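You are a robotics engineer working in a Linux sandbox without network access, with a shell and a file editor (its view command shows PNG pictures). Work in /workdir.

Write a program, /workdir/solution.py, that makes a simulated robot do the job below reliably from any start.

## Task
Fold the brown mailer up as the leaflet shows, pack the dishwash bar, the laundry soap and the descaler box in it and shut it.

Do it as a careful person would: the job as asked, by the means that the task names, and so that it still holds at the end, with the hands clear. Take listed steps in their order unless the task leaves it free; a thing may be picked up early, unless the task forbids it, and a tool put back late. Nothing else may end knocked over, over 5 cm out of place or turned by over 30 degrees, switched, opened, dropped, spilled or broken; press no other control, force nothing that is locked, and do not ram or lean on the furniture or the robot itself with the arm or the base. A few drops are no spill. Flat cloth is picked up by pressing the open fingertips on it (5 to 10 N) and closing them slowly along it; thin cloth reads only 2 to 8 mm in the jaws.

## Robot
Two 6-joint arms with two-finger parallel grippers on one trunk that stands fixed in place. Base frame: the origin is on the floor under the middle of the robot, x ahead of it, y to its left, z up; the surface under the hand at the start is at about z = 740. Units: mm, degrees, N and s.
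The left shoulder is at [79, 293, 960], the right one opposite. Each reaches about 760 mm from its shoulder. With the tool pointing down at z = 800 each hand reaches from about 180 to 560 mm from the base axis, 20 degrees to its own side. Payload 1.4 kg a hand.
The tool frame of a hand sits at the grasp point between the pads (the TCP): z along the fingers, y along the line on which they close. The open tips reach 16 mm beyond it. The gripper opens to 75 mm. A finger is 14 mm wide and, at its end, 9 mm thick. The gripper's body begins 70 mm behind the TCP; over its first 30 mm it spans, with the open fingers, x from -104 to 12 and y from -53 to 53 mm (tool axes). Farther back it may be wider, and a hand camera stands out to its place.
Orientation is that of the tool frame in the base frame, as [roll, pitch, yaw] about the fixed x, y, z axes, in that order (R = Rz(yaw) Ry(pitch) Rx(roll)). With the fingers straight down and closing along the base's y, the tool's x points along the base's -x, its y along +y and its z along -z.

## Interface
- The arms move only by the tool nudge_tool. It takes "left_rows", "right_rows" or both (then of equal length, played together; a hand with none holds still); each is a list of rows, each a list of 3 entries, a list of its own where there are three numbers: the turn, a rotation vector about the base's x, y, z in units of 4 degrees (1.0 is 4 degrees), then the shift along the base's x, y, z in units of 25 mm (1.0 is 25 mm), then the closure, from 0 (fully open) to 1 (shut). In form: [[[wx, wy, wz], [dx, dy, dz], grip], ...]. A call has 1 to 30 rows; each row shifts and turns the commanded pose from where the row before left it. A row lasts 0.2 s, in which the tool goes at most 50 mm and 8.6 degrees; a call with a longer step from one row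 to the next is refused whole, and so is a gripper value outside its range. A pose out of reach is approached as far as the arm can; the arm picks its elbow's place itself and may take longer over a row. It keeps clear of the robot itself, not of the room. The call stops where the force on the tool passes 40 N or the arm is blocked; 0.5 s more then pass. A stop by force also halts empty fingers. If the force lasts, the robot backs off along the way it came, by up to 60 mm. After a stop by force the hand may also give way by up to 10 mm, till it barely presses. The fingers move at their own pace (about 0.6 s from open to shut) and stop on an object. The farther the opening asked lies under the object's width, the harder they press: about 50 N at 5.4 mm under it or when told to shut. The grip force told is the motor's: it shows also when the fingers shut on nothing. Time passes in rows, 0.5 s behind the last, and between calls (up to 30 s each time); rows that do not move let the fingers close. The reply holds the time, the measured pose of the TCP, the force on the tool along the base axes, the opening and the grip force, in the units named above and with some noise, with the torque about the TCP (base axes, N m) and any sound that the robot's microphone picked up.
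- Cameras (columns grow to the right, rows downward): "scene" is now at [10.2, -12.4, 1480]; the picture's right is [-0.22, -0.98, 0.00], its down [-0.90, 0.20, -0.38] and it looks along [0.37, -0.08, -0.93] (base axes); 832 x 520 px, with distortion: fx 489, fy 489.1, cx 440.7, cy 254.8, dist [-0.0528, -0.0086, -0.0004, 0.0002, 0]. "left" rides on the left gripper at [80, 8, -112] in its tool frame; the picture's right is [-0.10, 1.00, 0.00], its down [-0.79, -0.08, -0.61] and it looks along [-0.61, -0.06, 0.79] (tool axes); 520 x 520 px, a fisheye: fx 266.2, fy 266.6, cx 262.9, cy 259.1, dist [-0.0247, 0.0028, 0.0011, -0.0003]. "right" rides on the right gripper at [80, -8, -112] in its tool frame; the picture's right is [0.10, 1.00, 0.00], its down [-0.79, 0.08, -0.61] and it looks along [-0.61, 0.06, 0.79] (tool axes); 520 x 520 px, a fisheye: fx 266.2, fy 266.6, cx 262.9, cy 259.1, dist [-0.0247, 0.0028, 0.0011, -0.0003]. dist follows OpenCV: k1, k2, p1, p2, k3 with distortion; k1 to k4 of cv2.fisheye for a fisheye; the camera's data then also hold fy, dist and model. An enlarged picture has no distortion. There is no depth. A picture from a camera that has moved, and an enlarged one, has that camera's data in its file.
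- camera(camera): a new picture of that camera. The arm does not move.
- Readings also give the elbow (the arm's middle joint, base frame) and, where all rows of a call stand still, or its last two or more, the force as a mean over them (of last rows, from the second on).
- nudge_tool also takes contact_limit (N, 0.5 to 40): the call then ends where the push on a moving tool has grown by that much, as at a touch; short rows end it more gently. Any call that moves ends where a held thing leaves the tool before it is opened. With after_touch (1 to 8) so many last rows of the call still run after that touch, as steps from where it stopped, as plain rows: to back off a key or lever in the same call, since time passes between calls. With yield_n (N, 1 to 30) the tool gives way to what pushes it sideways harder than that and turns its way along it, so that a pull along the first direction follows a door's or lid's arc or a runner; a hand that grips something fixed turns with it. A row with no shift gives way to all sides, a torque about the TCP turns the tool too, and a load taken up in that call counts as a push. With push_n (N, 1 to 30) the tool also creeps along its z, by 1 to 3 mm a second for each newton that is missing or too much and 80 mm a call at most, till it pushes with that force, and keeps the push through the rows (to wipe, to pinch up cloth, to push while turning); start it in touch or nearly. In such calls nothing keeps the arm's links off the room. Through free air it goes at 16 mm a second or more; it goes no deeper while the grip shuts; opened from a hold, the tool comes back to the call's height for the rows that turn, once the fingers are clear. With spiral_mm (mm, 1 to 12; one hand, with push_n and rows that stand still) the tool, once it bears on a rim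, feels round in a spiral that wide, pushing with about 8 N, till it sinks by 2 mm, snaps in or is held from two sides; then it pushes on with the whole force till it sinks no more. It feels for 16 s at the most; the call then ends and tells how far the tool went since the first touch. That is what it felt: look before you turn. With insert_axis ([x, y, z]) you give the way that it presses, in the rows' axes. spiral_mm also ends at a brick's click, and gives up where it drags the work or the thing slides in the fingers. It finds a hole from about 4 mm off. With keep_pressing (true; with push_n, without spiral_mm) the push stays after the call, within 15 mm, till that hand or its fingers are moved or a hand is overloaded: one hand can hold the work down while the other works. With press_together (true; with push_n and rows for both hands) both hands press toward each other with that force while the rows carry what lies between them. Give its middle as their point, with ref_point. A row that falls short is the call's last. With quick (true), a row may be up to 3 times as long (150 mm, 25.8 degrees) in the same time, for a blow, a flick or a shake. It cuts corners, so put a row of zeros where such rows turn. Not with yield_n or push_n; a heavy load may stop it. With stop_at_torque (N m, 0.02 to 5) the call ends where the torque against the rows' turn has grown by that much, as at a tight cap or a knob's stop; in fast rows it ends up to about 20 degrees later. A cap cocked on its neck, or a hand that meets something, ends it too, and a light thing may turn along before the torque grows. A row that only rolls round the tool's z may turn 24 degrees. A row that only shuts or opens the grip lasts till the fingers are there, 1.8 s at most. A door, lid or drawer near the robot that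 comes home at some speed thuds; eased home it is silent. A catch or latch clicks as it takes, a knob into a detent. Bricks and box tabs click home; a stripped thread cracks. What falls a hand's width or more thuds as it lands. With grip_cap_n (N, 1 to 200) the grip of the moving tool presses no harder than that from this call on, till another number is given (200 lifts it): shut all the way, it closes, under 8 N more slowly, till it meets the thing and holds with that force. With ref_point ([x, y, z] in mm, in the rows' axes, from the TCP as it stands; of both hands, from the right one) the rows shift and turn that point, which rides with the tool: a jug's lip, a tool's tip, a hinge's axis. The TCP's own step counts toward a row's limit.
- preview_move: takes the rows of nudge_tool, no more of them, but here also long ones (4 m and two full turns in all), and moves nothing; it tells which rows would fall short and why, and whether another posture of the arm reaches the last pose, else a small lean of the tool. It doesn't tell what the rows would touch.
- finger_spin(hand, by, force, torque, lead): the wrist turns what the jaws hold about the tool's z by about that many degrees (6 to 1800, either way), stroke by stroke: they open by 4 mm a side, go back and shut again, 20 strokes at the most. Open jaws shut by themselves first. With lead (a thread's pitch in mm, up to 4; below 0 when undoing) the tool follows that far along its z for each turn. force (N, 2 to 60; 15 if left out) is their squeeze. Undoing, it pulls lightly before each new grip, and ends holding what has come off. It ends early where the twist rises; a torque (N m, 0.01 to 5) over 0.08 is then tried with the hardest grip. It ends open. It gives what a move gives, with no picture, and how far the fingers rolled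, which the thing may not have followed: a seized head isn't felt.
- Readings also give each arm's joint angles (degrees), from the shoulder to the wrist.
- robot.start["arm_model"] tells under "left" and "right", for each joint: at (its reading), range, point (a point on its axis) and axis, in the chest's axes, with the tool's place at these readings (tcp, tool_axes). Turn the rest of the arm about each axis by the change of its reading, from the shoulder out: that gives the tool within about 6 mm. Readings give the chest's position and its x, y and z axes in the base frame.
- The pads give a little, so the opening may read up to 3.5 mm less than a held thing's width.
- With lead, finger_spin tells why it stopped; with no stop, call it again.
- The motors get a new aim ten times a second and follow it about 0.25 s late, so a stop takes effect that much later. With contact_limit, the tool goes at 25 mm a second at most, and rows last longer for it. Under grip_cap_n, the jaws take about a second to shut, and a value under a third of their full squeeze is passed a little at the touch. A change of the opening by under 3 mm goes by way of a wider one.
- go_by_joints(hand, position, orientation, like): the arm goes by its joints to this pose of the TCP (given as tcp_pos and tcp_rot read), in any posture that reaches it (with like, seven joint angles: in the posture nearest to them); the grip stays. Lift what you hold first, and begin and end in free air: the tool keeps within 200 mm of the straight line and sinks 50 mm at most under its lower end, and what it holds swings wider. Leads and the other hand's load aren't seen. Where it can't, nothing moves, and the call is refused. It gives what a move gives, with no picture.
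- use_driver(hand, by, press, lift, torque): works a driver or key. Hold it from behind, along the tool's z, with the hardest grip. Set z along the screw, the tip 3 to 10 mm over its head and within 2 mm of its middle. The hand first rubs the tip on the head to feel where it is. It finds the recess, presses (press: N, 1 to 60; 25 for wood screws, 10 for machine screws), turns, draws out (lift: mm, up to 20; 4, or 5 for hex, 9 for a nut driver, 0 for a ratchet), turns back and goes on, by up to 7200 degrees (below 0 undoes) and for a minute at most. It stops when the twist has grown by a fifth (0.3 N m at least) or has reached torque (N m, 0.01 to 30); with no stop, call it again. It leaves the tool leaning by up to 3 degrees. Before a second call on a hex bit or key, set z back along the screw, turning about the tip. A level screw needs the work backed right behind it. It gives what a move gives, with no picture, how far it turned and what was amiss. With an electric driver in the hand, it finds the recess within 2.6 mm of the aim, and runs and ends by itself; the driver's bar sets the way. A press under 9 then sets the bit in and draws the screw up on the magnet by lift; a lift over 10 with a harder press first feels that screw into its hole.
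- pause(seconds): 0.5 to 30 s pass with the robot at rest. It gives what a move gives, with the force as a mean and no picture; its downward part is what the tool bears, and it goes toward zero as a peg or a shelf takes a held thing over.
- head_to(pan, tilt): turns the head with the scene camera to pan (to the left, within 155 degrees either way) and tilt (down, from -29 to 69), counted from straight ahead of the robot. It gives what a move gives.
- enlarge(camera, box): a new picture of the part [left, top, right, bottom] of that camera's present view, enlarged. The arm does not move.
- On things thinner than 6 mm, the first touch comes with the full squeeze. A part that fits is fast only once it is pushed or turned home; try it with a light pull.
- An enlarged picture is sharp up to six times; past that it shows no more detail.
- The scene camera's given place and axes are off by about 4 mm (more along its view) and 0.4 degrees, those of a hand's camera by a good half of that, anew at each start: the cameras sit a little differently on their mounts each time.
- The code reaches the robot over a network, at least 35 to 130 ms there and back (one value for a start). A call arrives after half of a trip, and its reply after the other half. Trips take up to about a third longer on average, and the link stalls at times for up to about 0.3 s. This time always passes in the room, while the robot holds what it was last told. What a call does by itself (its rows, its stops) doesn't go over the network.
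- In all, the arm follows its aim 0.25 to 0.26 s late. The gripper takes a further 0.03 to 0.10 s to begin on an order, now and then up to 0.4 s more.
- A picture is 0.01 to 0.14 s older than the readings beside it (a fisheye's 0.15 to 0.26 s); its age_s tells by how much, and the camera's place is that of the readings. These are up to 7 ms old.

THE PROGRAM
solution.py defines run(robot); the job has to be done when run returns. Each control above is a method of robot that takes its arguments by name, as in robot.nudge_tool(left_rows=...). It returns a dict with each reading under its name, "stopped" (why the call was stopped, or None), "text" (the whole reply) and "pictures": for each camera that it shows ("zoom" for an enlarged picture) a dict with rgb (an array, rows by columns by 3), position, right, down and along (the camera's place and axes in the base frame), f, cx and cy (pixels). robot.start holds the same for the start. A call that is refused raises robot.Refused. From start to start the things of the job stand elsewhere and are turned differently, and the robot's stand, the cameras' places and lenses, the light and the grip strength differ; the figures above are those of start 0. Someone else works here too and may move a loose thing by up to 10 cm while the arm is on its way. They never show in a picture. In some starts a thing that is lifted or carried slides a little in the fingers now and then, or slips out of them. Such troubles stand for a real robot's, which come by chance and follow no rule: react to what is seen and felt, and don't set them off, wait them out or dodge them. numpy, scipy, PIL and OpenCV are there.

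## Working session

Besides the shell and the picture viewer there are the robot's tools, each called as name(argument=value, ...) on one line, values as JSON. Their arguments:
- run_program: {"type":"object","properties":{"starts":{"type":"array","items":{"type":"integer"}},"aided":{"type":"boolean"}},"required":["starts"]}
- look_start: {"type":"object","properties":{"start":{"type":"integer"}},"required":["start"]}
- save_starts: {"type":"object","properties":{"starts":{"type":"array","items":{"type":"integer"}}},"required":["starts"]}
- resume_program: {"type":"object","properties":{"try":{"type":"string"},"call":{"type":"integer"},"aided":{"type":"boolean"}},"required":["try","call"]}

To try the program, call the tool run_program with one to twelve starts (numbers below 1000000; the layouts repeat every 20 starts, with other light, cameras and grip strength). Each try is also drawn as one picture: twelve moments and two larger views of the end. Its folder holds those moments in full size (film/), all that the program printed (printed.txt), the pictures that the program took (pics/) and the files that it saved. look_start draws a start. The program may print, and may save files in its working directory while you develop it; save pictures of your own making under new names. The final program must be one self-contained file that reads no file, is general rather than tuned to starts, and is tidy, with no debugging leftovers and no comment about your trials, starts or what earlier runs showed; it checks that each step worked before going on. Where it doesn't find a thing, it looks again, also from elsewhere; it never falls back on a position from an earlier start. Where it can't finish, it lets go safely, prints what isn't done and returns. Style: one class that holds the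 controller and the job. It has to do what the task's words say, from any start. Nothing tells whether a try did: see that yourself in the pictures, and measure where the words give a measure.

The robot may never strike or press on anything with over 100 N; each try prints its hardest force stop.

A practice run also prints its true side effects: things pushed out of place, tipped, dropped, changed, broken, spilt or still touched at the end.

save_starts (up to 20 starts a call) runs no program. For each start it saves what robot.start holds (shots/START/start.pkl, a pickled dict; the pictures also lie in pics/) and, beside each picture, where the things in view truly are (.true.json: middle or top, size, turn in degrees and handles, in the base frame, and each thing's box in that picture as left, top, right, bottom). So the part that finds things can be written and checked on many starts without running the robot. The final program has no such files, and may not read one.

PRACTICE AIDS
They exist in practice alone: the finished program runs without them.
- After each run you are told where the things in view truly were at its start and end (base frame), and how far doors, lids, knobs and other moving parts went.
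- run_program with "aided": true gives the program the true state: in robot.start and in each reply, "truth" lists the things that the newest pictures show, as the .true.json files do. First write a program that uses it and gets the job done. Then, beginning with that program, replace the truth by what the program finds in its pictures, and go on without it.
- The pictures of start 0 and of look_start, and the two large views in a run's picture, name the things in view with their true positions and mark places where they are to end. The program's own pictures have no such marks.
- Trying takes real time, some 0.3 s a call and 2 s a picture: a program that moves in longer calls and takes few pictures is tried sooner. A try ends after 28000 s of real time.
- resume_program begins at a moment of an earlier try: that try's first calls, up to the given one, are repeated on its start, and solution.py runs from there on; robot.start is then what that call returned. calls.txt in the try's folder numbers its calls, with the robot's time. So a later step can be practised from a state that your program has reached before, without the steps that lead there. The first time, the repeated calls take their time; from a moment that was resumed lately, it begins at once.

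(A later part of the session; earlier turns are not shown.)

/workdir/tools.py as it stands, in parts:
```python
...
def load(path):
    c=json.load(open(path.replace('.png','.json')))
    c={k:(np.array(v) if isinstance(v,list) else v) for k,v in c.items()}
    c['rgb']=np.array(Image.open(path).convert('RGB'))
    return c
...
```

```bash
            moved = np.isin(names, [n for n in PANELS if hangs_on(n, name)])
            columns.append(np.radians((swing * slope).sum(1) * moved)[:, None])
        jacobian, step = np.hstack(columns), np.zeros(len(x))
        for k in range(1, 7):
            miss = jacobian @ step - offset
            weight = 0.25 * seen / (1 + (miss / max(0.8, reach * 0.62**k))**2)**2
            information = jacobian.T @ (jacobian * weight[:, None]) + prior
            step -= np.linalg.solve(information, jacobian.T @ (weight * miss) + prior @ (x + step))
        x += step
        good = seen & (np.abs(jacobian @ step - offset) < 1.5)
        fit = {"pose": now, "angles": bent, "change": x[:6], "spread": np.linalg.inv(information)[:6, :6],
               "found": int(good.sum()), "share": (good & lit).sum() / lit.sum(),
               "names": names, "good": good, "lit": lit, "pixels": pixels + normals * offset[:, None]}
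    return fit


def search_outline(view, pose, angles, span, swing):
    """The place on the table, within span and swing of a pose, that suits a view best."""
    frames = panel_frames(angles)
    points, normals, _ = silhouette(view, pose, angles)
    rim = (points - pose[1]) @ pose[0]
    ahead = rays(view, project(view, points) + 8 * normals) - rays(view, project(view, points))
    ahead = ahead / np.linalg.norm(ahead, axis=1)[:, None] @ pose[0]
    keep = slice(None, None, max(1, len(rim) // 120))
    rim, ahead = rim[keep], ahead[keep]
    usable = (view["light"] > 0.3 * np.percentile(view["light"], 80)) & (view["brown"] > 0) & (view["red"] < 0.6)
    brown = cv2.GaussianBlur(np.clip(view["brown"], 0, 1.2), (0, 0), 1.5)
    size = np.array(brown.shape[::-1])

    def at(image, places):
        u, v = np.moveaxis(np.clip(np.round(project(view, places)).astype(int), 0, size - 1), -1, 0)
        return image[v, u]

    best = pose
    for step, margin in ((16, 14), (5, 6)):
        grid = np.arange(-span, span + 1, step)
        shifts = np.array([(x, y, 0) for x in grid for y in grid])[:, None] + best[1]
        trials = []
        for angle in np.arange(-swing, swing + 0.1, step / 4):
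            axes = turn(UP, angle) @ best[0]
            inside, outside = (shifts + (rim + s * margin * ahead) @ axes.T for s in (-1, 1))
            drop = np.clip(at(brown, inside) - at(brown, outside), -0.25, 0.25)
            score = (drop * (at(usable, inside) & at(usable, outside))).mean(1)
            trials.append((score.max(), axes, shifts[score.argmax(), 0]))
        best = max(trials, key=lambda trial: trial[0])[1:]
        span, swing = 15, 5
    return best


def fingertip_pixel(view, place, direction):
    """The pixel of the dark fingertip that is expected at a place, or None."""
    centre = project(view, place)
    along = project(view, place + direction) - centre
    along /= np.linalg.norm(along)
    across = np.array([-along[1], along[0]])
    scale = view["f"] / np.linalg.norm(place - view["position"])
    steps = np.arange(-10, 10, 0.1) * scale
    patch = sample(np.asarray(view["rgb"], np.float32).max(2),
                   centre + steps[:, None, None] * along + steps[None, :, None] * across)
    dark, bright = np.percentile(patch[:15], 8), np.median(patch[-40:])
    count, labels = cv2.connectedComponents((patch < (dark + bright) / 2).astype(np.uint8))
    if count < 2 or bright < 1.8 * dark or not labels[0].any():
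        return None
    finger = labels == np.bincount(labels[0][labels[0] > 0]).argmax()
    end = np.flatnonzero(finger.sum(1) >= 6).max()
    columns = np.nonzero(finger[max(end - 10, 0):end + 1])[1]
    if end > len(steps) - 10 or np.ptp(columns) > 45:
        return None
    return centre + steps[end] * along + steps[columns].mean() * across


E
cat > src/b_ctrl.py <<'E'
class MailerPacker:
    """Controller and job.

    One Kalman filter holds the joint offsets of both arms, the scene camera's error and the
    mailer's place. Each hand works in the mailer's frame as its own camera saw that last.
    """

    SLOT = {"left": slice(0, 6), "right": slice(6, 12), "scene": slice(12, 18), "mailer": slice(18, 21)}

    def __init__(self, robot):
        self.robot = robot
        self.reading = robot.start
        self.chest = np.array(robot.start["chest position"], float)
        self.state = np.zeros(21)
        self.covariance = np.diag(np.array([2.0] * 12 + [4, 4, 6, 0.4, 0.4, 0.4] + [50, 50, 20])**2)
        self.angles = {}
        self.aim = {hand: self.read_pose(hand) for hand in HANDS}
        self.grip = {hand: 0.0 for hand in HANDS}
        self.frame, self.mount = {}, {}
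        self.tip_shift = {hand: np.zeros(3) for hand in HANDS}
        for hand in HANDS:
            view, (axes, place) = as_view(robot.start["pictures"][hand]), self.aim[hand]
            self.mount[hand] = (axes.T @ view["axes"], axes.T @ (view["position"] - place))

    # Kinematics. A pose is (axes, place); "read" poses are the motors', the others are true.

    def read_pose(self, hand):
        return (Rotation.from_euler("xyz", self.reading[f"{hand}_tcp_rot"], degrees=True).as_matrix(),
                np.array(self.reading[f"{hand}_tcp_pos"], float))

    def forward(self, hand, joints):
        """The tool's pose at these joint angles, and the Jacobian of its tips (per degree)."""
        model = self.robot.start["arm_model"][hand]
        axes, shift, points, directions = np.eye(3), self.chest, [], []
        for index, angle in zip(JOINTS, joints):
            point, axis = np.array(model["point"][index]), model["axis"][index]
            points.append(axes @ point + shift)
            directions.append(axes @ axis)
            rotation = turn(axis, angle - model["at"][index])
            axes, shift = axes @ rotation, shift + axes @ (point - rotation @ point)
        pose = (axes @ np.array(model["tool_axes"]).T, axes @ model["tcp"] + shift)
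        lever = pose[1] + pose[0] @ TIP - np.array(points)
        return pose, np.vstack([np.radians(np.cross(directions, lever)).T, np.array(directions).T])

    def inverse(self, hand, pose, margin=0.0):
        """Joint angles for a pose, kept that far inside their ranges, and how far they miss it."""
        low, high = np.array(self.robot.start["arm_model"][hand]["range"], float)[JOINTS].T
        joints = np.array(self.reading[f"{hand}_joint angles"], float)[JOINTS]
        weight = np.array([1, 1, 1, 3.5, 3.5, 3.5])
        for _ in range(40):
            (axes, place), jacobian = self.forward(hand, joints)
            miss = weight * np.r_[pose[1] + pose[0] @ TIP - place - axes @ TIP, turn_vector(pose[0] @ axes.T)]
            if np.linalg.norm(miss) < 0.03:
                break
            jacobian = jacobian * weight[:, None]
            step = np.linalg.solve(jacobian.T @ jacobian + 0.01 * np.eye(6), jacobian.T @ miss)
            joints = np.clip(joints + step * min(1, 20 / np.abs(step).max()), low + margin, high - margin)
        return joints, np.linalg.norm(miss)

    def offset_pose(self, hand, pose, sense, force=None):
        """A read pose made true (sense 1), or the aim for a true pose and a force on the tips (-1)."""
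        joints, _ = self.inverse(hand, pose)
        (axes, place), jacobian = self.forward(hand, joints)
        joints = joints + sense * self.state[self.SLOT[hand]]
        if force is not None:
            joints += np.degrees(np.degrees(jacobian[:3].T @ force) / 1000 / STIFFNESS)
        (new_axes, new_place), _ = self.forward(hand, joints)
        return Rotation.from_matrix(new_axes @ axes.T @ pose[0]).as_matrix(), pose[1] + new_place - place

    def mailer_pose(self):
        x, y, yaw = self.state[self.SLOT["mailer"]]
        return turn(UP, yaw), np.array([x, y, TABLE_Z])

    def to_base(self, hand, tips, axes):
        """The tool's pose in the base frame for its tips' place and axes in the mailer's frame."""
        frame_axes, origin = self.frame.get(hand) or self.mailer_pose()
        return frame_axes @ axes, frame_axes @ (np.asarray(tips, float) - axes @ TIP) + origin

    def where(self, hand):
        """The place of the fingertips and the tool's axes in the mailer's frame."""
        frame_axes, origin = self.frame.get(hand) or self.mailer_pose()
        axes, place = self.offset_pose(hand, self.read_pose(hand), 1)
        return frame_axes.T @ (place + axes @ TIP - origin), frame_axes.T @ axes

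    def reaches(self, hand, tips, axes):
        joints, miss = self.inverse(hand, self.to_base(hand, tips, axes), margin=6)
        return miss < 0.5 and joints[2] > 32

    def leaning(self, hand, places, axes):
        """These axes, leant away from the shoulder as little as it takes to reach all the places."""
        frame_axes, origin = self.frame.get(hand) or self.mailer_pose()
        shoulder = frame_axes.T @ (self.robot.start["arm_model"][hand]["point"][0] + self.chest - origin)
        outward = np.mean(places, 0) - shoulder
        for lean in range(0, 55, 5):
            leant = turn(np.cross(outward, UP), lean) @ axes
            if all(self.reaches(hand, place, leant) for place in places):
                return leant
        raise RuntimeError(f"the {hand} hand does not reach its work")

    # Motion

    def send(self, poses, step=45.0, **options):
        """Plays read poses (hand -> list of (axes, place, grip)) as rows; False if that is stopped."""
        rows = {hand: [] for hand in poses}
        for stage in zip(*poses.values()):
            legs = {}
            for hand, (axes, place, grip) in zip(poses, stage):
                legs[hand] = (turn_vector(axes @ self.aim[hand][0].T), place - self.aim[hand][1], self.grip[hand], grip)
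                self.aim[hand], self.grip[hand] = (axes, place), grip
            n = max(max(np.linalg.norm(w) / min(8.0, step / 3), np.linalg.norm(d) / step) for w, d, _, _ in legs.values())
            n = max(1, int(np.ceil(n)))
            for hand, (w, d, old, new) in legs.items():
                rows[hand] += [[(w / 4 / n).tolist(), (d / 25 / n).tolist(), float(old + (new - old) * (k + 1) / n)]
                               for k in range(n)]
        count = len(next(iter(rows.values())))
        for first in range(0, count, 30):
            self.reading = self.robot.nudge_tool(
                **{f"{hand}_rows": rows[hand][first:first + 30] for hand in rows}, **options)
            if self.reading["stopped"]:
                self.aim = {hand: self.read_pose(hand) for hand in HANDS}
                return False
            short = [hand for hand in rows if f"{hand} hand out of reach" in self.reading["text"]]
            if short:
                self.aim.update({hand: self.read_pose(hand) for hand in short})
                return False
        return True

    def move(self, paths, step=45.0, force=None, **options):
        """Moves hands together along paths of (tips, axes, grip) in the mailer's frame.

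        Without a grip, the fingers keep theirs. A force is what the tips are to exert.
        """
        poses = {}
        for hand, path in paths.items():
            poses[hand], grip = [], self.grip[hand]
            push = None if force is None else self.mailer_pose()[0] @ force
            for tips, axes, *rest in path:
                grip = rest[0] if rest else grip
                poses[hand].append((*self.offset_pose(hand, self.to_base(hand, tips, axes), -1, push), grip))
        return self.send(poses, step, **options)

    def go(self, hand, *path, **options):
        """Moves one hand, and gives the job up if it does not get through."""
        if not self.move({hand: path}, **options):
            raise RuntimeError(f"the {hand} hand was stopped on its way")

    def touch_down(self, hand, place, axes, depth=3.5):
        """Lowers the tips onto the surface expected at a place; gives the height at which they rest."""
        for extra in (0, 3, 6):
            self.go(hand, (np.asarray(place) - (depth + extra) * UP, axes), step=12)
            height = self.where(hand)[0][2]
            if height > place[2] - depth - extra + 1.8:
                return height
        return place[2]

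    def rise(self, hand, height):
        tips, axes = self.where(hand)
        if tips[2] < height:
            self.go(hand, ([*tips[:2], height], axes))

    # Sight

    def view_of(self, camera, picture=None):
        """A picture with its camera's true pose, a pivot, and how the filter's state moves it."""
        view = as_view(picture or self.robot.camera(camera=camera)["pictures"][camera])
        if camera == "scene":
            error = self.state[self.SLOT["scene"]]
            view["position"] = view["position"] + error[:3]
            view["axes"] = turn_by(error[3:]) @ view["axes"]
            view["pivot"], view["jacobian"] = view["position"], np.eye(6)
            return view
        mount_axes, mount_place = self.mount[camera]
        axes = view["axes"] @ mount_axes.T
        view["read"] = (axes, view["position"] - axes @ mount_place)
        axes, place = self.offset_pose(camera, view["read"], 1)
        view["tool"] = (axes, place)
        view["axes"], view["position"] = axes @ mount_axes, place + axes @ (mount_place - self.tip_shift[camera])
        view["pivot"] = place + axes @ TIP
        view["jacobian"] = self.forward(camera, self.inverse(camera, view["read"])[0])[1]
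        return view

    def enlarged(self, camera, view, points, border):
        """An enlarged view that takes in these points of the base frame."""
        pixels = project(view, points)
        size = np.array(view["light"].shape[::-1])
        middle = (pixels.min(0) + pixels.max(0)) / 2
        half = size * min(0.5, ((np.ptp(pixels, axis=0) / 2 + border) / size).max())
        middle = np.clip(middle, half, size - half)
        box = [int(v) for v in (*(middle - half), *(middle + half))]
        return self.robot.enlarge(camera=camera, box=box)["pictures"]["zoom"]

    def absorb(self, camera, view, slack, loose=None):
        """Fits the mailer to a view and updates the filter. Slack is how far it may have slid."""
        pose = self.mailer_pose()
        covariance = self.covariance.copy()
        covariance[self.SLOT["mailer"], self.SLOT["mailer"]] += np.diag([slack, slack, slack / 3])**2
        effect = np.zeros((6, 21))
        effect[:, self.SLOT[camera]] = -view["jacobian"]
        effect[:, self.SLOT["mailer"]] = np.array(
            [[1, 0, 0, 0, 0, 0], [0, 1, 0, 0, 0, 0], [*np.radians(np.cross(UP, view["pivot"] - pose[1])), *UP]]).T
        own = [0.3] * 3 + [0.05] * 3 if camera == "scene" else [1.8] * 3 + [0.35] * 3
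        spread = effect @ covariance @ effect.T + np.diag(own)**2
        loose = {**{name: 5.0 for name, angle in self.angles.items() if angle}, **(loose or {})}
        best = {"found": 0, "share": 0.0}
        for reaches in ((12, 8, 5, 3, 3, 3), (36, 26, 18, 12, 8, 5, 3, 3)):
            fit = fit_outline(view, pose, self.angles, view["pivot"], spread, loose, reaches)
            best = max(best, fit, key=lambda f: f["found"])
            if best["share"] > 0.85:
                break
        if best["found"] < 35 or best["share"] < 0.55:
            return None
        gain = covariance @ effect.T @ np.linalg.inv(spread)
        self.state = self.state + gain @ best["change"]
        self.covariance = covariance + gain @ (best["spread"] - spread) @ gain.T
        self.angles = best["angles"]
        self.frame = {}
        if camera != "scene":
            axes, place = self.offset_pose(camera, view["read"], 1)
            rotation = axes @ view["tool"][0].T
            self.frame[camera] = (rotation @ best["pose"][0], rotation @ (best["pose"][1] - view["tool"][1]) + place)
        return best

    def survey(self, span=130, swing=40):
        """Searches the scene camera's picture for the mailer."""
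        view = self.view_of("scene")
        axes, origin = search_outline(view, self.mailer_pose(), self.angles, span, swing)
        before = self.state.copy()
        self.state[self.SLOT["mailer"]] = [*origin[:2], np.degrees(np.arctan2(axes[1, 0], axes[0, 0]))]
        fit = self.absorb("scene", view, 15)
        if fit is None:
            self.state = before
        return view if fit else None

    def look(self, hand, slack=4.0, loose=None):
        """Finds the mailer with a hand's camera, if need be with the scene camera's help."""
        fit = self.absorb(hand, self.view_of(hand), slack, loose)
        if fit is None:
            self.survey()
            fit = self.absorb(hand, self.view_of(hand), 10, loose)
        if fit is None:
            raise RuntimeError("the mailer is not seen as it should be")
        return fit

    def find_fingertips(self, hand, view):
        """Measures where the open fingertips are in the hand's camera; False if they don't show."""
        axes, place = view["tool"]
        corners = [place + axes @ (TIP_CORNER + [0, y, 0]) for y in (-38, 38)]
        close = as_view(self.enlarged(hand, view, corners, 26))
        axes, place = view["read"]
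        pixels = [fingertip_pixel(close, place + axes @ (TIP_CORNER + [0, y, 0]), axes[:, 2]) for y in (-38, 38)]
        if any(pixel is None for pixel in pixels):
            return False
        a, b = rays(close, pixels) @ axes
        middle = (a + b) / np.linalg.norm(a + b)
        shift = self.mount[hand][1] + middle * 38 / np.tan(np.arccos(a @ b) / 2) - TIP_CORNER
        if np.linalg.norm(shift) > 12:
            return False
        self.tip_shift[hand] = shift
        return True

E
cat > src/c_job.py <<'E'
    # Getting ready

    def park(self, *hands):
        """Takes hands up and out to their own sides, clear of the scene camera's view."""
        poses = {}
        for hand in hands:
            axes, place = self.aim[hand]
            high = np.array([max(place[0], 280), place[1], max(place[2], 960)])
            poses[hand] = [(axes, high, self.grip[hand]),
                           (np.diag([-1.0, 1, -1]), np.array([270.0, -SIDE[hand] * 480, 1000]), self.grip[hand])]
        self.send(poses)

    def find_mailer(self):
        self.park(*HANDS)
        for pan, tilt in ((-8, 60), (-25, 56), (12, 56)):
            self.reading = self.robot.head_to(pan=pan, tilt=tilt)
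            self.state[self.SLOT["mailer"]] = [330, -140, -90]
            view = self.survey(span=240, swing=60)
            if view:
                return view
        raise RuntimeError("the flat mailer is not found")

    def calibrate(self, hand):
        """Looks at the flat blank from several postures, which gives the arm's joint offsets."""
        s = SIDE[hand]
        square = turn(UP, -90 - self.state[20])
        measured = False
        for tips, spin, lean in (((50 * s, 110, 120), 0, 10), ((120 * s, 150, 80), 45 * s, 15), ((90 * s, 90, 90), -35 * s, 0)):
            tips = square @ tips
            self.go(hand, (tips, self.leaning(hand, [tips], square @ attitude(spin, lean)), 0.0))
            view = self.view_of(hand)
            if not measured and self.find_fingertips(hand, view):
                measured = True
                view = self.view_of(hand)
            if self.absorb(hand, view, 0.3) is None:
                self.look(hand)

    # Holding and sliding

    def hold_down(self, hand, place, axes=None, force=15.0, height=110):
        """Pins the card to the table with the shut fingertips."""
        spot = np.array([*place, 3.0])
        axes = self.leaning(hand, [spot, spot + height * UP], attitude() if axes is None else axes)
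        self.rise(hand, height)
        self.go(hand, (spot + height * UP, axes, 1.0), (spot + 12 * UP, axes))
        spot[2] = self.touch_down(hand, spot, axes)
        self.go(hand, (spot, axes), force=-force * UP, step=12)

    def slide_blank(self, target):
        """Slides the flat blank under both hands' fingertips to a place (x, y, yaw) in the base frame."""
        for _ in range(3):
            x, y, yaw = np.array(target) - self.state[self.SLOT["mailer"]]
            if np.hypot(x, y) < 12 and abs(yaw) < 4:
                return
            self.frame = {}
            shift = self.mailer_pose()[0].T @ [x, y, 0]
            square = turn(UP, -90 - self.state[20])
            spots = {hand: np.array([SIDE[hand] * 135, 98, 3.0]) for hand in HANDS}
            ways = {hand: [turn(UP, yaw * f) @ spots[hand] + shift * f for f in np.linspace(0, 1, 5)] for hand in HANDS}
            axes = {hand: self.leaning(hand, ways[hand] + [spots[hand] + 70 * UP], square @ attitude()) for hand in HANDS}
            self.move({hand: [(spots[hand] + 70 * UP, axes[hand], 1.0), (spots[hand] + 12 * UP, axes[hand])] for hand in HANDS})
            self.move({hand: [(spots[hand] - 4 * UP, axes[hand])] for hand in HANDS}, step=12)
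            level = {hand: (self.where(hand)[0][2] - 3 - 2.5) * UP for hand in HANDS}
            self.move({hand: [(p + level[hand], axes[hand]) for p in ways[hand]] for hand in HANDS}, step=12)
            self.move({hand: [(ways[hand][-1] + 8 * UP, axes[hand]), (ways[hand][-1] + 90 * UP, axes[hand])] for hand in HANDS})
            self.state[self.SLOT["mailer"]] = target
            self.look("right", slack=15)

    # Creasing

    def crease(self, hand, name, at, length, axes, press=8.0):
        """Lifts a flap that lies on the table by its edge and presses it over flat.

        It springs back to about upright. The finger works at that place along the crease.
        """
        _, crease, out, _ = PANELS[name]
        out = np.array([*out, 0.0])
        root = np.array([*crease, 0.0]) + at * np.abs(out[[1, 0, 2]])
        start = root + out * (length + 8)
        axes = self.leaning(hand, [start, start + 70 * UP, root - out * length], axes)
        self.rise(hand, 80)
        self.go(hand, (start + 80 * UP, axes, 1.0), (start + 60 * UP, axes))
        self.look(hand)
        self.go(hand, (start + 10 * UP, axes))
        table = self.touch_down(hand, start, axes)
        edge = root + out * (length + 2 - press) + table * UP
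        self.go(hand, (edge - 0.5 * UP, axes), (edge, axes), (edge + UP, axes), step=5)
        path = []
        for angle in (2, 4, 7, 11, 16, *range(22, 179, 12)):
            radius = length - np.interp(angle, [35, 90], [0, 13])
            lead = np.interp(angle, [35, 90, 120, 170], [2 - press, 6, 5, 0])
            rise = np.interp(angle, [100, 178], [0, 3])
            across, height = heading(angle)[:2] * radius
            path.append((root + out * (across + lead) + (table + height + rise) * UP, axes))
        self.go(hand, *path, step=25)
        self.note(name, hand)
        self.go(hand, (path[-1][0] + 80 * UP, axes))
        self.angles[name] = 88.0

    def crease_back_flaps(self):
        self.hold_down("left", (-72, 160))
        self.crease("right", "right back ear", 92, 62, attitude())
        self.crease("right", "right wing", 205, 53, attitude())
        self.crease("right", "tuck", 50, 56, attitude(90))
        self.rise("left", 110)
        self.go("left", ((-170, 100, 110), self.leaning("left", [(-170, 100, 110)], attitude())))
        self.hold_down("right", (35, 150))
        self.crease("left", "left back ear", 92, 62, attitude())
        self.crease("left", "left wing", 205, 53, attitude())

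E
cat > src/dev.py <<'E'
    def note(self,*a): pass
import pickle, base64, zlib
np.set_printoptions(precision=1,suppress=True,linewidth=220)
class Spy:
    def __init__(s,robot,n0=0): s.r=robot; s.n=n0; s.start=robot.start; s.Refused=robot.Refused; s.truth={}; s.log=[]; s.eat(robot.start)
    def eat(s,r):
        for t in r.get('truth',[]): s.truth[t['name']]=dict(t,n=s.n)
    def __getattr__(s,k):
        def f(**kw):
            r=getattr(s.r,k)(**kw); s.n+=1; s.eat(r); s.log.append((s.n,k,{a:b for a,b in r.items() if a not in('pictures','arm_model')}))
            if r.get('stopped'): print('   STOP',s.n,r['stopped'][:200])
            for l in r['text'].split('\n'):
                if 'out of reach' in l: print('   SHORT',s.n,l[:230])
                if 'sound' in l.lower() or 'click' in l or 'thud' in l: print('   SOUND',s.n,l[:200])
            return r
        return f
def draw(view,pose,angles,fit=None,k=1.5):
    im=cv2.resize(np.asarray(view['rgb']),None,fx=k,fy=k,interpolation=cv2.INTER_CUBIC); F=panel_frames(angles)
    for n,(V,_,_) in RIMS.items():
        r,o=F[n]; u=(project(view,(V@r.T+o)@pose[0].T+pose[1])+.5)*k-.5
        cv2.polylines(im,[np.round(np.clip(u,-4000,4000)*8).astype(np.int32)],True,(0,255,255),1,cv2.LINE_AA,3)
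    if fit:
        for p,g,l in zip(fit['pixels'],fit['good'],fit['lit']):
            if l: cv2.circle(im,tuple(np.round((p+.5)*k-.5).astype(int).tolist()),1,(0,0,255) if g else (255,0,0),-1)
    return im
KEEP=('state','covariance','angles','aim','grip','frame','mount','tip_shift')
class Dev(MailerPacker):
    def __init__(s,robot,saved=None):
        if saved is None: super().__init__(Spy(robot)); return
        D=pickle.loads(zlib.decompress(base64.b64decode(saved))); s.robot=Spy(robot,D.pop('n')); s.reading=D.pop('reading'); s.robot.start=dict(robot.start,arm_model=D.pop('arm_model')); s.__dict__.update(D)
    def mark(s,name):
        D={k:v for k,v in s.__dict__.items() if k not in('robot','reading')}; D.update(n=s.robot.n,arm_model=s.robot.start['arm_model'],reading={k:v for k,v in s.reading.items() if k not in('pictures','truth','text')})
        open(f'mark_{name}.txt','w').write(f'{s.robot.n} '+base64.b64encode(zlib.compress(pickle.dumps(D))).decode()); print('MARK',name,s.robot.n,'t',s.reading['t'],s.tr())
    def tr(s):
        T=s.robot.truth; M=T.get('brown mailer',{})
        A=' '.join(''.join(w[0] for w in n.split()[2:])+'=%.0f'%t['now']+('?' if s.robot.n-t['n']>1 else '') for n,t in T.items() if abs(t.get('now',0))>.9)
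        return f"[{M.get('centre',[0,0])[:3]} {M.get('yaw')} {M.get('tilt') or ''} {A}]"
    def note(s,tag,*hands):
        print(s.robot.n,tag,*[f"{h[0]}:{s.where(h)[0]} F{(s.mailer_pose()[0].T@s.reading[h+'_contact_force']).round()} w{s.reading[h+'_gripper_width']}" for h in hands],s.tr())
    def absorb(s,camera,view,slack,loose=None):
        p=s.mailer_pose(); A=dict(s.angles); f=super().absorb(camera,view,slack,loose)
        pickle.dump(({k:v for k,v in view.items() if k not in('light','brown','red')},p,A,f),open(f'v{s.robot.n:03d}.pkl','wb'))
        if f is None: print('  look',s.robot.n,camera,'FAILED'); cv2.imwrite(f'f{s.robot.n:03d}.jpg',draw(view,p,A)[...,::-1]); return f
        cv2.imwrite(f'f{s.robot.n:03d}.jpg',draw(view,f['pose'],f['angles'],f)[...,::-1])
        print('  look',s.robot.n,camera,f['found'],'%.2f'%f['share'],'chg',f['change'],'M',s.state[18:],' '.join(''.join(w[0] for w in n.split())+'=%.0f'%a for n,a in s.angles.items() if a))
        return f
    def touch_down(s,hand,place,axes,depth=3.5):
        z=super().touch_down(hand,place,axes,depth); print('  touch',hand,np.array(place,float),'%.1f'%(z-place[2]),'lean %.0f'%np.degrees(np.arccos(-axes[2,2]))); return z
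    def find_fingertips(s,hand,view):
        r=super().find_fingertips(hand,view); print('  tips',hand,r,s.tip_shift[hand]); return r
    def shot(s,P=(0,0,40),half=200):
        v=s.view_of('scene'); R,t=s.mailer_pose(); c=R@np.array(P,float)+t
        s.enlarged('scene',v,[c+[0,half,0],c-[0,half,0]],0)
    def done(s): pickle.dump(s.robot.log,open('log.pkl','wb'))
E
cat > build.py <<'E'
import sys,glob,os
# build.py experiment [run mark]
s=''.join(open(f).read() for f in sorted(glob.glob('src/[a-x]_*.py')))+open('src/dev.py').read()
saved='None'
if len(sys.argv)>2:
    run=glob.glob(f'runs/{sys.argv[2]}*')[0]; n,b=open(f'{run}/mark_{sys.argv[3]}.txt').read().split(); saved=repr(b); print('resume',os.path.basename(run),n)
s+=f'\nSAVED={saved}\n'+open(f'dev/{sys.argv[1]}.py').read()+'''
def run(robot):
    d=Dev(robot,SAVED)
    try: main(d)
    except RuntimeError as e: print('GAVE UP',e); d.note('end',*HANDS)
    finally: d.done()
'''
open('solution.py','w').write(s); compile(s,'s','exec')
E
cat > dev/x1.py <<'E'
def main(d):
    d.find_mailer()
    d.calibrate('right'); d.park('right'); d.calibrate('left'); d.mark('cal')
    print(d.state)
    x,y,yaw=d.state[18:]
    d.slide_blank((np.clip(x-60,200,305),max(y-40,-250),-90)); d.mark('slid')
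    d.crease_back_flaps(); d.mark('flaps')
E
python3 build.py x1
cat > t_find.py <<'E'
import glob,time,sys
exec(open('src/a_geom.py').read())
from tools import load
np.set_printoptions(precision=1,suppress=True)
for s in (12,14,2,13):
    v=as_view(load(sorted(glob.glob(f'runs/016_start{s}/pics/*_scene.png'))[-1])); T=time.time()
    p=search_outline(v,(turn(UP,-90),np.array([330,-140,740.])),{},240,60); print(p[1],np.degrees(np.arctan2(p[0][1,0],p[0][0,0])),time.time()-T)
    f=fit_outline(v,p,{},v['position'],np.diag([15,15,6,.5,.5,5])**2,{},(12,8,5,3,3,3)); print(f['found'],f['share'],f['pose'][1],time.time()-T)
E
python3 t_find.py
```

```text
[378. -49. 740.] -96.75 2.73824143409729
351 0.9943342776203966 [377.  -48.3 744.2] 2.806699514389038
[ 325. -145.  740.] -84.75 3.8820724487304688
348 0.9907407407407407 [ 322.3 -144.5  747.7] 3.969426155090332
[325. -81. 740.] -99.5 3.8054070472717285
293 0.9306930693069307 [323.7 -78.2 740.9] 3.8826980590820312
[ 335. -108.  740.] -83.25 3.7395174503326416
349 0.9881656804733728 [ 333.2 -106.8  740.2] 3.8319308757781982
```

run_program(starts=[12,14,1], aided=true)

```text
start 12: the program ran to its end; ended at 31 s after 19 calls; force stops 0; side effects: none; picture: runs/017_start12/film.png
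truly, at the start (base frame, mm): brown mailer middle [376.0, -54.0, 741.0], turned -97.0 degrees; dishwash bar middle [590.0, 147.0, 752.0], turned 8.0 degrees; brown mailer inside top [380.0, -55.0, 743.0], turned -97.0 degrees; laundry soap middle [572.0, 230.0, 752.0], turned 12.0 degrees; descaler box middle [555.0, 313.0, 752.0], turned 15.0 degrees; bath cleaner card middle [296.0, 624.0, 778.0], turned -90.0 degrees; shelf divider middle [360.0, 447.0, 775.0], turned 0.0 degrees; floor wash card middle [296.0, 736.0, 778.0], turned -90.0 degrees; shelf divider middle [410.0, 447.0, 775.0], turned 0.0 degrees; brown mailer front wall middle [279.0, -42.0, 741.0], turned to 0.0 degrees (shut 90.0, open 0.0); brown mailer right front ear middle [263.0, -175.0, 741.0], turned to -0.0 degrees (shut 90.0, open 0.0); shelf divider middle [460.0, 447.0, 775.0], turned 0.0 degrees; card holder middle [295.0, 792.0, 750.0], turned -90.0 degrees; divider holder middle [460.0, 447.0, 750.0], turned -90.0 degrees; brown mailer right outer wall middle [358.0, -193.0, 741.0], turned to 0.0 degrees (shut 90.0, open 0.0); brown mailer left front ear middle [298.0, 92.0, 741.0], turned to -0.0 degrees (shut 90.0, open 0.0)
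truly, at the end (base frame, mm): brown mailer middle [376.0, -54.0, 741.0], turned -97.0 degrees; dishwash bar middle [590.0, 147.0, 752.0], turned 8.0 degrees; brown mailer inside top [380.0, -55.0, 743.0], turned -97.0 degrees; laundry soap middle [572.0, 230.0, 752.0], turned 12.0 degrees; descaler box middle [555.0, 313.0, 752.0], turned 15.0 degrees; brown mailer left back ear middle [490.0, 67.0, 741.0], turned to 0.0 degrees (shut 90.0, open 0.0); brown mailer left lid wing middle [586.0, 40.0, 741.0], turned to 0.0 degrees (shut 90.0, open 0.0); brown mailer left outer wall middle [394.0, 85.0, 741.0], turned to 0.0 degrees (shut 90.0, open 0.0); brown mailer back wall middle [474.0, -67.0, 741.0], turned to -0.0 degrees (shut 90.0, open 0.0); brown mailer left wall top middle [399.0, 119.0, 741.0], turned to 0.0 degrees (shut 90.0, open 0.0); brown mailer lid middle [569.0, -79.0, 741.0], turned to 0.0 degrees (shut 90.0, open 0.0); brown mailer left inner wall middle [403.0, 153.0, 741.0], turned to 0.0 degrees (shut 90.0, open 0.0); picking tray middle [572.0, 230.0, 745.0], turned 12.0 degrees; brown mailer right back ear middle [455.0, -200.0, 741.0], turned to 0.0 degrees (shut 90.0, open 0.0); brown mailer tuck flap middle [661.0, -91.0, 741.0], turned to -0.0 degrees (shut 90.0, open 0.0); brown mailer right lid wing middle [555.0, -199.0, 741.0], turned to 0.0 degrees (shut 90.0, open 0.0)
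truly, parts that move: brown mailer front wall turns from 90 (shut) to 0 (open) degrees: 0 at the start, 0 to 0 on the way, 0 at the end; brown mailer right front ear turns from 90 (shut) to 0 (open) degrees: -0 at the start, -0 to -0 on the way, -0 at the end; brown mailer right outer wall turns from 90 (shut) to 0 (open) degrees: 0 at the start, 0 to 0 on the way, 0 at the end; brown mailer left front ear turns from 90 (shut) to 0 (open) degrees: -0 at the start, -0 to -0 on the way, -0 at the end; brown mailer right inner wall turns from 90 (shut) to 0 (open) degrees: 0 at the start, 0 to 0 on the way, 0 at the end; brown mailer right wall top turns from 90 (shut) to 0 (open) degrees: 0 at the start, 0 to 0 on the way, 0 at the end; brown mailer back wall turns from 90 (shut) to 0 (open) degrees: -0 at the start, -0 to -0 on the way, -0 at the end; brown mailer lid turns from 90 (shut) to 0 (open) degrees: 0 at the start, 0 to 0 on the way, 0 at the end
  look 3 scene 351 0.99 chg [-4.8  2.6  2.4  0.1 -0.3 -0.5] M [372.9 -49.7 -97.3] 
  tips right True [ 3.2 -0.8 -5.3]
  look 7 right 195 0.99 chg [ 4.  -6.1 -1.   1.5  1.3 -1.7] M [374.8 -49.5 -97.3] 
  look 9 right 151 0.92 chg [ 2.7 -0.3  2.1 -0.2 -0.1  0.6] M [375.3 -49.9 -97.2] 
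  look 11 right 210 0.99 chg [-1.8  0.7  1.1  0.2  0.3 -0.8] M [375.1 -48.1 -97.3] 
   SHORT 12 right hand out of reach, approached as far as the arm can: row 3 (row 3: joint 4 at its end (1 is at the shoulder); short by 10.0 mm and 0.0 degrees)
  tips left True [1.2 0.7 1.2]
  look 16 left 204 0.99 chg [ 4.  -1.5 -3.1  1.9  0.9  0.4] M [379.6 -54.9 -97.7] 
  look 18 left 181 0.98 chg [ 2.6 -2.8  3.6  0.5  0.  -0.1] M [381.5 -57.1 -97.9] 
   SHORT 19 left hand out of reach, approached as far as the arm can: row 4 (row 4: the arm can't take that pose from this posture; short by 5.0 mm and 7.0 degrees)
GAVE UP the left hand was stopped on its way
19 end l:[-129.1  119.3   80.6] F[ 0. -2.  2.] w74.6 r:[ 77.9 101.4 191. ] F[ 1. -2. -1.] w74.5 [[376.0, -54.0, 741.0] -97.0  ]

start 14: the program ran to its end; ended at 77 s after 52 calls; force stops 0; side effects: parcel lid is still touched; picture: runs/017_start14/film.png
truly, at the start (base frame, mm): brown mailer middle [324.0, -141.0, 741.0], turned -85.0 degrees; dishwash bar middle [511.0, 231.0, 752.0], turned 101.0 degrees; brown mailer inside top [328.0, -141.0, 743.0], turned -85.0 degrees; laundry soap middle [428.0, 210.0, 752.0], turned 104.0 degrees; descaler box middle [346.0, 190.0, 752.0], turned 107.0 degrees; brown mailer left outer wall middle [312.0, -2.0, 741.0], turned to 0.0 degrees (shut 90.0, open 0.0); brown mailer back wall middle [422.0, -132.0, 741.0], turned to -0.0 degrees (shut 90.0, open 0.0); brown mailer front wall middle [227.0, -150.0, 741.0], turned to 0.0 degrees (shut 90.0, open 0.0); brown mailer left wall top middle [309.0, 33.0, 741.0], turned to 0.0 degrees (shut 90.0, open 0.0); brown mailer left back ear middle [409.0, 2.0, 741.0], turned to 0.0 degrees (shut 90.0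, open 0.0); brown mailer left front ear middle [216.0, -15.0, 741.0], turned to -0.0 degrees (shut 90.0, open 0.0); bath cleaner card middle [246.0, 574.0, 778.0], turned -90.0 degrees; shelf divider middle [310.0, 397.0, 775.0], turned 0.0 degrees; brown mailer left inner wall middle [306.0, 67.0, 741.0], turned to 0.0 degrees (shut 90.0, open 0.0); shelf divider middle [360.0, 397.0, 775.0], turned 0.0 degrees; brown mailer right outer wall middle [336.0, -280.0, 741.0], turned to 0.0 degrees (shut 90.0, open 0.0)
truly, at the end (base frame, mm): brown mailer middle [277.0, -176.0, 742.0], turned -89.0 degrees; dishwash bar middle [511.0, 231.0, 752.0], turned 101.0 degrees; brown mailer inside top [281.0, -176.0, 743.0], turned -89.0 degrees; laundry soap middle [428.0, 210.0, 752.0], turned 104.0 degrees; descaler box middle [346.0, 190.0, 752.0], turned 107.0 degrees; brown mailer left lid wing middle [470.0, -51.0, 742.0], turned to 0.2 degrees (shut 90.0, open 0.0); brown mailer left back ear middle [371.0, -39.0, 742.0], turned to 0.1 degrees (shut 90.0, open 0.0); brown mailer lid middle [472.0, -172.0, 741.0], turned to 0.1 degrees (shut 90.0, open 0.0); brown mailer tuck flap middle [564.0, -169.0, 742.0], turned to 0.0 degrees (shut 90.0, open 0.0); brown mailer back wall middle [375.0, -174.0, 741.0], turned to -0.0 degrees (shut 90.0, open 0.0); brown mailer right lid wing middle [476.0, -292.0, 742.0], turned to 0.0 degrees (shut 90.0, open 0.0); brown mailer left outer wall middle [274.0, -36.0, 741.0], turned to 0.0 degrees (shut 90.0, open 0.0); brown mailer left wall top middle [273.0, -2.0, 742.0], turned to -0.0 degrees (shut 90.0, open 0.0); mailer leaflet middle [754.0, -102.0, 873.0], turned -85.0 degrees; brown mailer right back ear middle [377.0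, -280.0, 771.0], turned to 88.7 degrees (shut 90.0, open 0.0); brown mailer left inner wall middle [272.0, 33.0, 741.0], turned to -0.0 degrees (shut 90.0, open 0.0)
truly, parts that move: brown mailer left outer wall turns from 90 (shut) to 0 (open) degrees: 0 at the start, 0 to 0 on the way, 0 at the end; brown mailer back wall turns from 90 (shut) to 0 (open) degrees: -0 at the start, -0 to -0 on the way, -0 at the end; brown mailer front wall turns from 90 (shut) to 0 (open) degrees: 0 at the start, 0 to 0 on the way, 0 at the end; brown mailer left wall top turns from 90 (shut) to 0 (open) degrees: 0 at the start, 0 to 0 on the way, -0 at the end; brown mailer left back ear turns from 90 (shut) to 0 (open) degrees: 0 at the start, 0 to 0.1 on the way, 0.1 at the end; brown mailer left front ear turns from 90 (shut) to 0 (open) degrees: -0 at the start, -0 to -0 on the way, -0 at the end; brown mailer left inner wall turns from 90 (shut) to 0 (open) degrees: 0 at the start, 0 to 0 on the way, -0 at the end; brown mailer right outer wall turns from 90 (shut) to 0 (open) degrees: 0 at the start, 0 to 0 on the way, 0 at the end
  look 3 scene 349 0.99 chg [-7.6 -1.2  6.1 -0.  -0.4  0.4] M [ 318.3 -144.3  -84.4] 
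  tips right True [ 1.6 -1.   1.5]
  look 7 right 195 0.99 chg [ 6.9  3.4  1.1  0.2 -2.2  1.1] M [ 317.3 -145.   -84.4] 
  look 9 right 177 0.98 chg [-1.3 -2.1 -0.5 -0.3 -0.1  0.1] M [ 316.5 -144.2  -84.5] 
  look 11 right 208 0.99 chg [-0.2  1.1  0.5  0.1  0.2 -0.1] M [ 316.8 -143.1  -84.5] 
  tips left True [ 3.6 -0.2 -2.4]
  look 16 left 201 0.99 chg [ 8.3  1.6  3.2 -1.6  1.9 -0.2] M [ 319.4 -145.4  -84.6] 
  look 18 left 174 0.98 chg [ 1.3 -0.7 -0.1  0.6  0.  -0.1] M [ 320.1 -146.4  -84.7] 
  look 20 left 211 0.99 chg [ 0.3  0.3  0.7  0.1  0.2 -0. ] M [ 320.4 -146.6  -84.8] 
MARK cal 20 t 31.7 [[324.0, -141.0, 741.0] -85.0  ]
[   1.6   -0.2    1.    -1.1    2.6    0.8   -0.8    0.7   -0.7    2.1   -0.3    0.7    1.9   -0.7   -6.7    0.     0.3   -0.3  320.4 -146.6  -84.8]
  look 25 right 162 0.99 chg [24.3 18.   0.2 -0.2  0.1  2.7] M [ 278.  -173.8  -87.2] 
  look 30 right 168 0.98 chg [14.7  7.5 -0.  -0.1  0.1  1.7] M [ 270.9 -182.1  -88.3] 
MARK slid 30 t 45.0 [[277.0, -176.0, 741.0] -89.0  ]
  touch left [-72. 160.   3.] 1.7 lean 20
  look 36 right 130 0.99 chg [-0.7  0.1 -0.9 -0.1  0.1  0.1] M [ 269.9 -182.3  -88.1] 
  touch right [175.  92.   0.] -0.6 lean 0
40 right back ear r:[60.8 90.9  8.1] F[ 2. -1. 13.] w0.0 [[277.0, -176.0, 742.0] -89.0  rbe=172]
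  look 43 right 138 0.94 chg [ 0.9 -1.7 -0.7  0.   0.1 -0. ] M [ 270.7 -183.4  -88.2] rbe=88
  touch right [158. 205.   0.] 1.0 lean 0
47 right wing r:[ 56.6 204.1   7.3] F[ 0. -1.  1.] w0.0 [[277.0, -176.0, 742.0] -89.0  rbe=89]
  look 50 right FAILED
  look 51 scene 178 0.68 chg [ 0.6 -1.8 -0.   0.   0.  -0. ] M [ 274.3 -182.2  -88.2] rbe=90 rw=88
  look 52 right FAILED
GAVE UP the mailer is not seen as it should be
52 end l:[-73.6 154.5   2.1] F[-1.  1. 13.] w0.0 r:[ 52.1 318.3  60.7] F[-1.  4. -1.] w0.0 [[277.0, -176.0, 742.0] -89.0  rbe=89]

start 1: the program ran to its end; ended at 74 s after 52 calls; force stops 0; side effects: parcel lid is still touched; picture: runs/017_start1/film.png
truly, at the start (base frame, mm): brown mailer middle [221.0, -178.0, 741.0], turned -94.0 degrees; dishwash bar middle [232.0, 182.0, 752.0], turned -95.0 degrees; brown mailer inside top [225.0, -179.0, 743.0], turned -94.0 degrees; laundry soap middle [317.0, 180.0, 752.0], turned -91.0 degrees; descaler box middle [402.0, 178.0, 752.0], turned -88.0 degrees; picking tray middle [317.0, 180.0, 745.0], turned -91.0 degrees; brown mailer left inner wall middle [235.0, 30.0, 741.0], turned to 0.0 degrees (shut 90.0, open 0.0); brown mailer left back ear middle [326.0, -50.0, 741.0], turned to 0.0 degrees (shut 90.0, open 0.0); brown mailer left wall top middle [233.0, -4.0, 741.0], turned to 0.0 degrees (shut 90.0, open 0.0); brown mailer back wall middle [319.0, -185.0, 741.0], turned to -0.0 degrees (shut 90.0, open 0.0); brown mailer left outer wall middle [230.0, -39.0, 741.0], turned to 0.0 degrees (shut 90.0, open 0.0); brown mailer left lid wing middle [425.0, -71.0, 741.0], turned to 0.0 degrees (shut 90.0, open 0.0); brown mailer lid middle [415.0, -191.0, 741.0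], turned to -0.0 degrees (shut 90.0, open 0.0); brown mailer left front ear middle [133.0, -38.0, 741.0], turned to 0.0 degrees (shut 90.0, open 0.0); brown mailer front wall middle [124.0, -172.0, 741.0], turned to 0.0 degrees (shut 90.0, open 0.0); brown mailer tuck flap middle [508.0, -197.0, 741.0], turned to -0.0 degrees (shut 90.0, open 0.0)
truly, at the end (base frame, mm): brown mailer middle [203.0, -206.0, 742.0], turned -91.0 degrees; dishwash bar middle [232.0, 182.0, 752.0], turned -95.0 degrees; brown mailer inside top [207.0, -206.0, 743.0], turned -91.0 degrees; laundry soap middle [317.0, 180.0, 752.0], turned -91.0 degrees; brown mailer left lid wing middle [401.0, -88.0, 742.0], turned to 0.1 degrees (shut 90.0, open 0.0); brown mailer lid middle [397.0, -209.0, 741.0], turned to 0.0 degrees (shut 90.0, open 0.0); brown mailer left back ear middle [302.0, -72.0, 742.0], turned to 0.1 degrees (shut 90.0, open 0.0); brown mailer tuck flap middle [490.0, -211.0, 742.0], turned to 0.0 degrees (shut 90.0, open 0.0); brown mailer back wall middle [301.0, -207.0, 741.0], turned to -0.0 degrees (shut 90.0, open 0.0); brown mailer right lid wing middle [397.0, -330.0, 742.0], turned to 0.0 degrees (shut 90.0, open 0.0); brown mailer left outer wall middle [205.0, -66.0, 742.0], turned to 0.0 degrees (shut 90.0, open 0.0); brown mailer left wall top middle [206.0, -31.0, 742.0], turned to -0.0 degrees (shut 90.0, open 0.0); brown mailer left inner wall middle [206.0, 4.0, 742.0], turned to -0.0 degrees (shut 90.0, open 0.0); brown mailer right back ear middle [297.0, -342.0, 742.0], turned to 0.0 degrees (shut 90.0, open 0.0); mailer leaflet middle [706.0, -106.0, 873.0], turned -87.0 degrees; brown mailer left front ear middle [108.0, -69.0, 741.0], turned to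 0.0 degrees (shut 90.0, open 0.0)
truly, parts that move: brown mailer left inner wall turns from 90 (shut) to 0 (open) degrees: 0 at the start, 0 to 0 on the way, -0 at the end; brown mailer left back ear turns from 90 (shut) to 0 (open) degrees: 0 at the start, 0 to 0.1 on the way, 0.1 at the end; brown mailer left wall top turns from 90 (shut) to 0 (open) degrees: 0 at the start, 0 to 0 on the way, -0 at the end; brown mailer back wall turns from 90 (shut) to 0 (open) degrees: -0 at the start, -0 to -0 on the way, -0 at the end; brown mailer left outer wall turns from 90 (shut) to 0 (open) degrees: 0 at the start, 0 to 0 on the way, 0 at the end; brown mailer left lid wing turns from 90 (shut) to 0 (open) degrees: 0 at the start, 0 to 0.1 on the way, 0.1 at the end; brown mailer lid turns from 90 (shut) to 0 (open) degrees: -0 at the start, -0 to -0 on the way, 0 at the end; brown mailer left front ear turns from 90 (shut) to 0 (open) degrees: 0 at the start, 0 to 0 on the way, 0 at the end
  look 3 scene 226 0.99 chg [-0.5 -2.  -1.6  0.1 -0.1  0.2] M [ 223.1 -178.2  -93.8] 
  tips right True [ 2.7 -1.  -1.3]
  look 7 right 201 0.99 chg [-0.5 -2.2 -1.5 -1.4  0.1 -2.7] M [ 222.7 -174.8  -93.9] 
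  look 9 right 170 0.97 chg [ 0.2  0.9  0.5 -0.3  0.   0. ] M [ 223.1 -173.9  -93.9] 
  look 11 right 200 0.99 chg [ 0.3 -0.6  0.5 -0.1  0.2 -0.6] M [ 223.1 -174.1  -93.9] 
  tips left True [ 2.1  2.9 -2. ]
  look 16 left 194 0.99 chg [ -3.  -10.4   5.3  -0.8  -1.1  -0.6] M [ 223.6 -176.   -94. ] 
  look 18 left 183 0.99 chg [-0.1  0.6  0.5  0.4 -0.1  0. ] M [ 223.6 -176.6  -93.9] 
  look 20 left 196 0.98 chg [-1.5 -1.6  0.3 -0.2  0.3  0.4] M [ 222.9 -177.6  -93.8] 
MARK cal 20 t 32.0 [[221.0, -178.0, 741.0] -94.0  ]
[  -0.9    0.3    0.7    0.2   -0.5   -0.3   -0.3   -0.3    0.1   -0.5   -1.9   -2.8   -0.1    0.3    1.8   -0.1    0.1   -0.   222.9 -177.6  -93.8]
  look 25 right 155 0.98 chg [ 2.9 13.9 -0.1 -0.3  0.3 -1.3] M [ 206.  -202.   -91.3] 
  look 30 right 154 0.99 chg [ 1.4 10.2 -0.1 -0.3  0.2 -0.8] M [ 203.2 -206.4  -90.8] 
MARK slid 30 t 43.4 [[203.0, -206.0, 741.0] -91.0  ]
  touch left [-72. 160.   3.] 0.4 lean 15
  look 36 right 131 1.00 chg [ 0.6  0.6 -1.  -0.4  0.2  0. ] M [ 203.3 -206.1  -90.8] 
  touch right [175.  92.   0.] 1.9 lean 0
40 right back ear r:[54.9 91.6  7.3] F[-0. -0.  1.] w0.2 [[203.0, -206.0, 742.0] -91.0  ]
  look 43 right 114 0.75 chg [ 2.4 -0.7 -0.3 -0.1  0.1  0.1] M [ 205.  -207.   -90.6] rbe=88
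  touch right [158. 205.   0.] 2.1 lean 0
47 right wing r:[ 57.8 205.7   6.9] F[-0.  0.  1.] w0.2 [[203.0, -206.0, 742.0] -91.0  ]
  look 50 right FAILED
  look 51 scene FAILED
  look 52 right FAILED
GAVE UP the mailer is not seen as it should be
52 end l:[-73.2 158.1   1. ] F[ 1.  1. 12.] w0.0 r:[ 48.8 322.3  62.1] F[0. 0. 0.] w0.2 [[203.0, -206.0, 742.0] -91.0  ]
```

```bash
cd /workdir && cat > lg.py <<'E'
import pickle,sys,glob,numpy as np
from scipy.spatial.transform import Rotation as Rot
np.set_printoptions(precision=1,suppress=True,linewidth=220)
run=sorted(glob.glob('runs/*'))[-1] if sys.argv[1]=='last' else glob.glob(f'runs/{sys.argv[1]}*')[0]
L=pickle.load(open(run+'/log.pkl','rb')); h=sys.argv[2]; a,b=int(sys.argv[3]),int(sys.argv[4])
M=None
for i,tag,r in L:
    for t in r.get('truth',[]):
        if t['name']=='brown mailer': M=t
    if not a<=i<=b or h+'_tcp_pos' not in r: continue
    MR=Rot.from_euler('z',M['yaw'],degrees=True).as_matrix(); MO=np.r_[M['centre'][:2],740]
    R=Rot.from_euler('xyz',r[h+'_tcp_rot'],degrees=True).as_matrix(); p=np.array(r[h+'_tcp_pos'])
    A={''.join(w[0] for w in t['name'].split()[2:]):t['now'] for t in r.get('truth',[]) if abs(t.get('now',0))>.25}
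    W=r.get('where',{}).get(h)
    print(i,r['t'],*(('aim',W[1],'tip',W[0]) if W else ('read',MR.T@(p+16*R[:,2]-MO))),'F',MR.T@r[h+'_contact_force'],'w',r[h+'_gripper_width'],M['centre'][:2],M['yaw'],A,(r['stopped'] or '')[:30])
E
python3 lg.py 017_start14 right 35 48; python3 lg.py 017_start1/ right 35 48
```

```text
35 51.6 read [177.5  93.6  60.3] F [0.  0.9 1.2] w 0.0 [277.0, -176.0] -89.0 {} 
37 53.0 read [177.8  92.5   9.7] F [ 0.5 -0.1  0.7] w 0.0 [277.0, -176.0] -89.0 {} 
38 54.0 read [177.9  92.8  -1.2] F [ 1.  -1.   8.4] w 0.0 [277.0, -176.0] -89.0 {} 
39 55.7 read [174.8  92.8   0.4] F [ 3.6 -0.7 -0.5] w 0.0 [277.0, -176.0] -89.0 {} 
40 60.2 read [61.6 89.8  7.1] F [ 2.2 -0.5 13. ] w 0.0 [277.0, -176.0] -89.0 {'rbe': 172.0} 
41 61.3 read [60.4 89.1 81.5] F [-0.4 -2.6 -0.2] w 0.0 [277.0, -176.0] -89.0 {'rbe': 91.7} 
42 62.9 read [157.2 206.5  61.5] F [-1.3  0.1  1.5] w 0.0 [277.0, -176.0] -89.0 {'rbe': 88.7} 
44 64.2 read [158.7 207.6  10.5] F [-1.  -3.1  1. ] w 0.0 [277.0, -176.0] -89.0 {'rbe': 88.7} 
45 65.3 read [159.1 207.5   0.8] F [-0.1 -3.   7.9] w 0.0 [277.0, -176.0] -89.0 {'rbe': 88.7} 
46 66.9 read [153.8 207.7   3.6] F [1.1 4.5 1.1] w 0.0 [277.0, -176.0] -89.0 {'rbe': 88.7} 
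47 71.5 read [ 55.6 204.9   7.1] F [ 0.5 -0.7  0.9] w 0.0 [277.0, -176.0] -89.0 {'rbe': 88.7} 
48 72.5 read [ 55.8 206.   84.2] F [ 0.5  0.3 -0.6] w 0.0 [277.0, -176.0] -89.0 {'rbe': 88.7} Traceback (most recent call last):
  File "/workdir/lg.py", line 5, in <module>
    L=pickle.load(open(run+'/log.pkl','rb')); h=sys.argv[2]; a,b=int(sys.argv[3]),int(sys.argv[4])
                  ~~~~^^^^^^^^^^^^^^^^^^^^^
NotADirectoryError: [Errno 20] Not a directory: 'runs/017_start1/f003.jpg/log.pkl'
```

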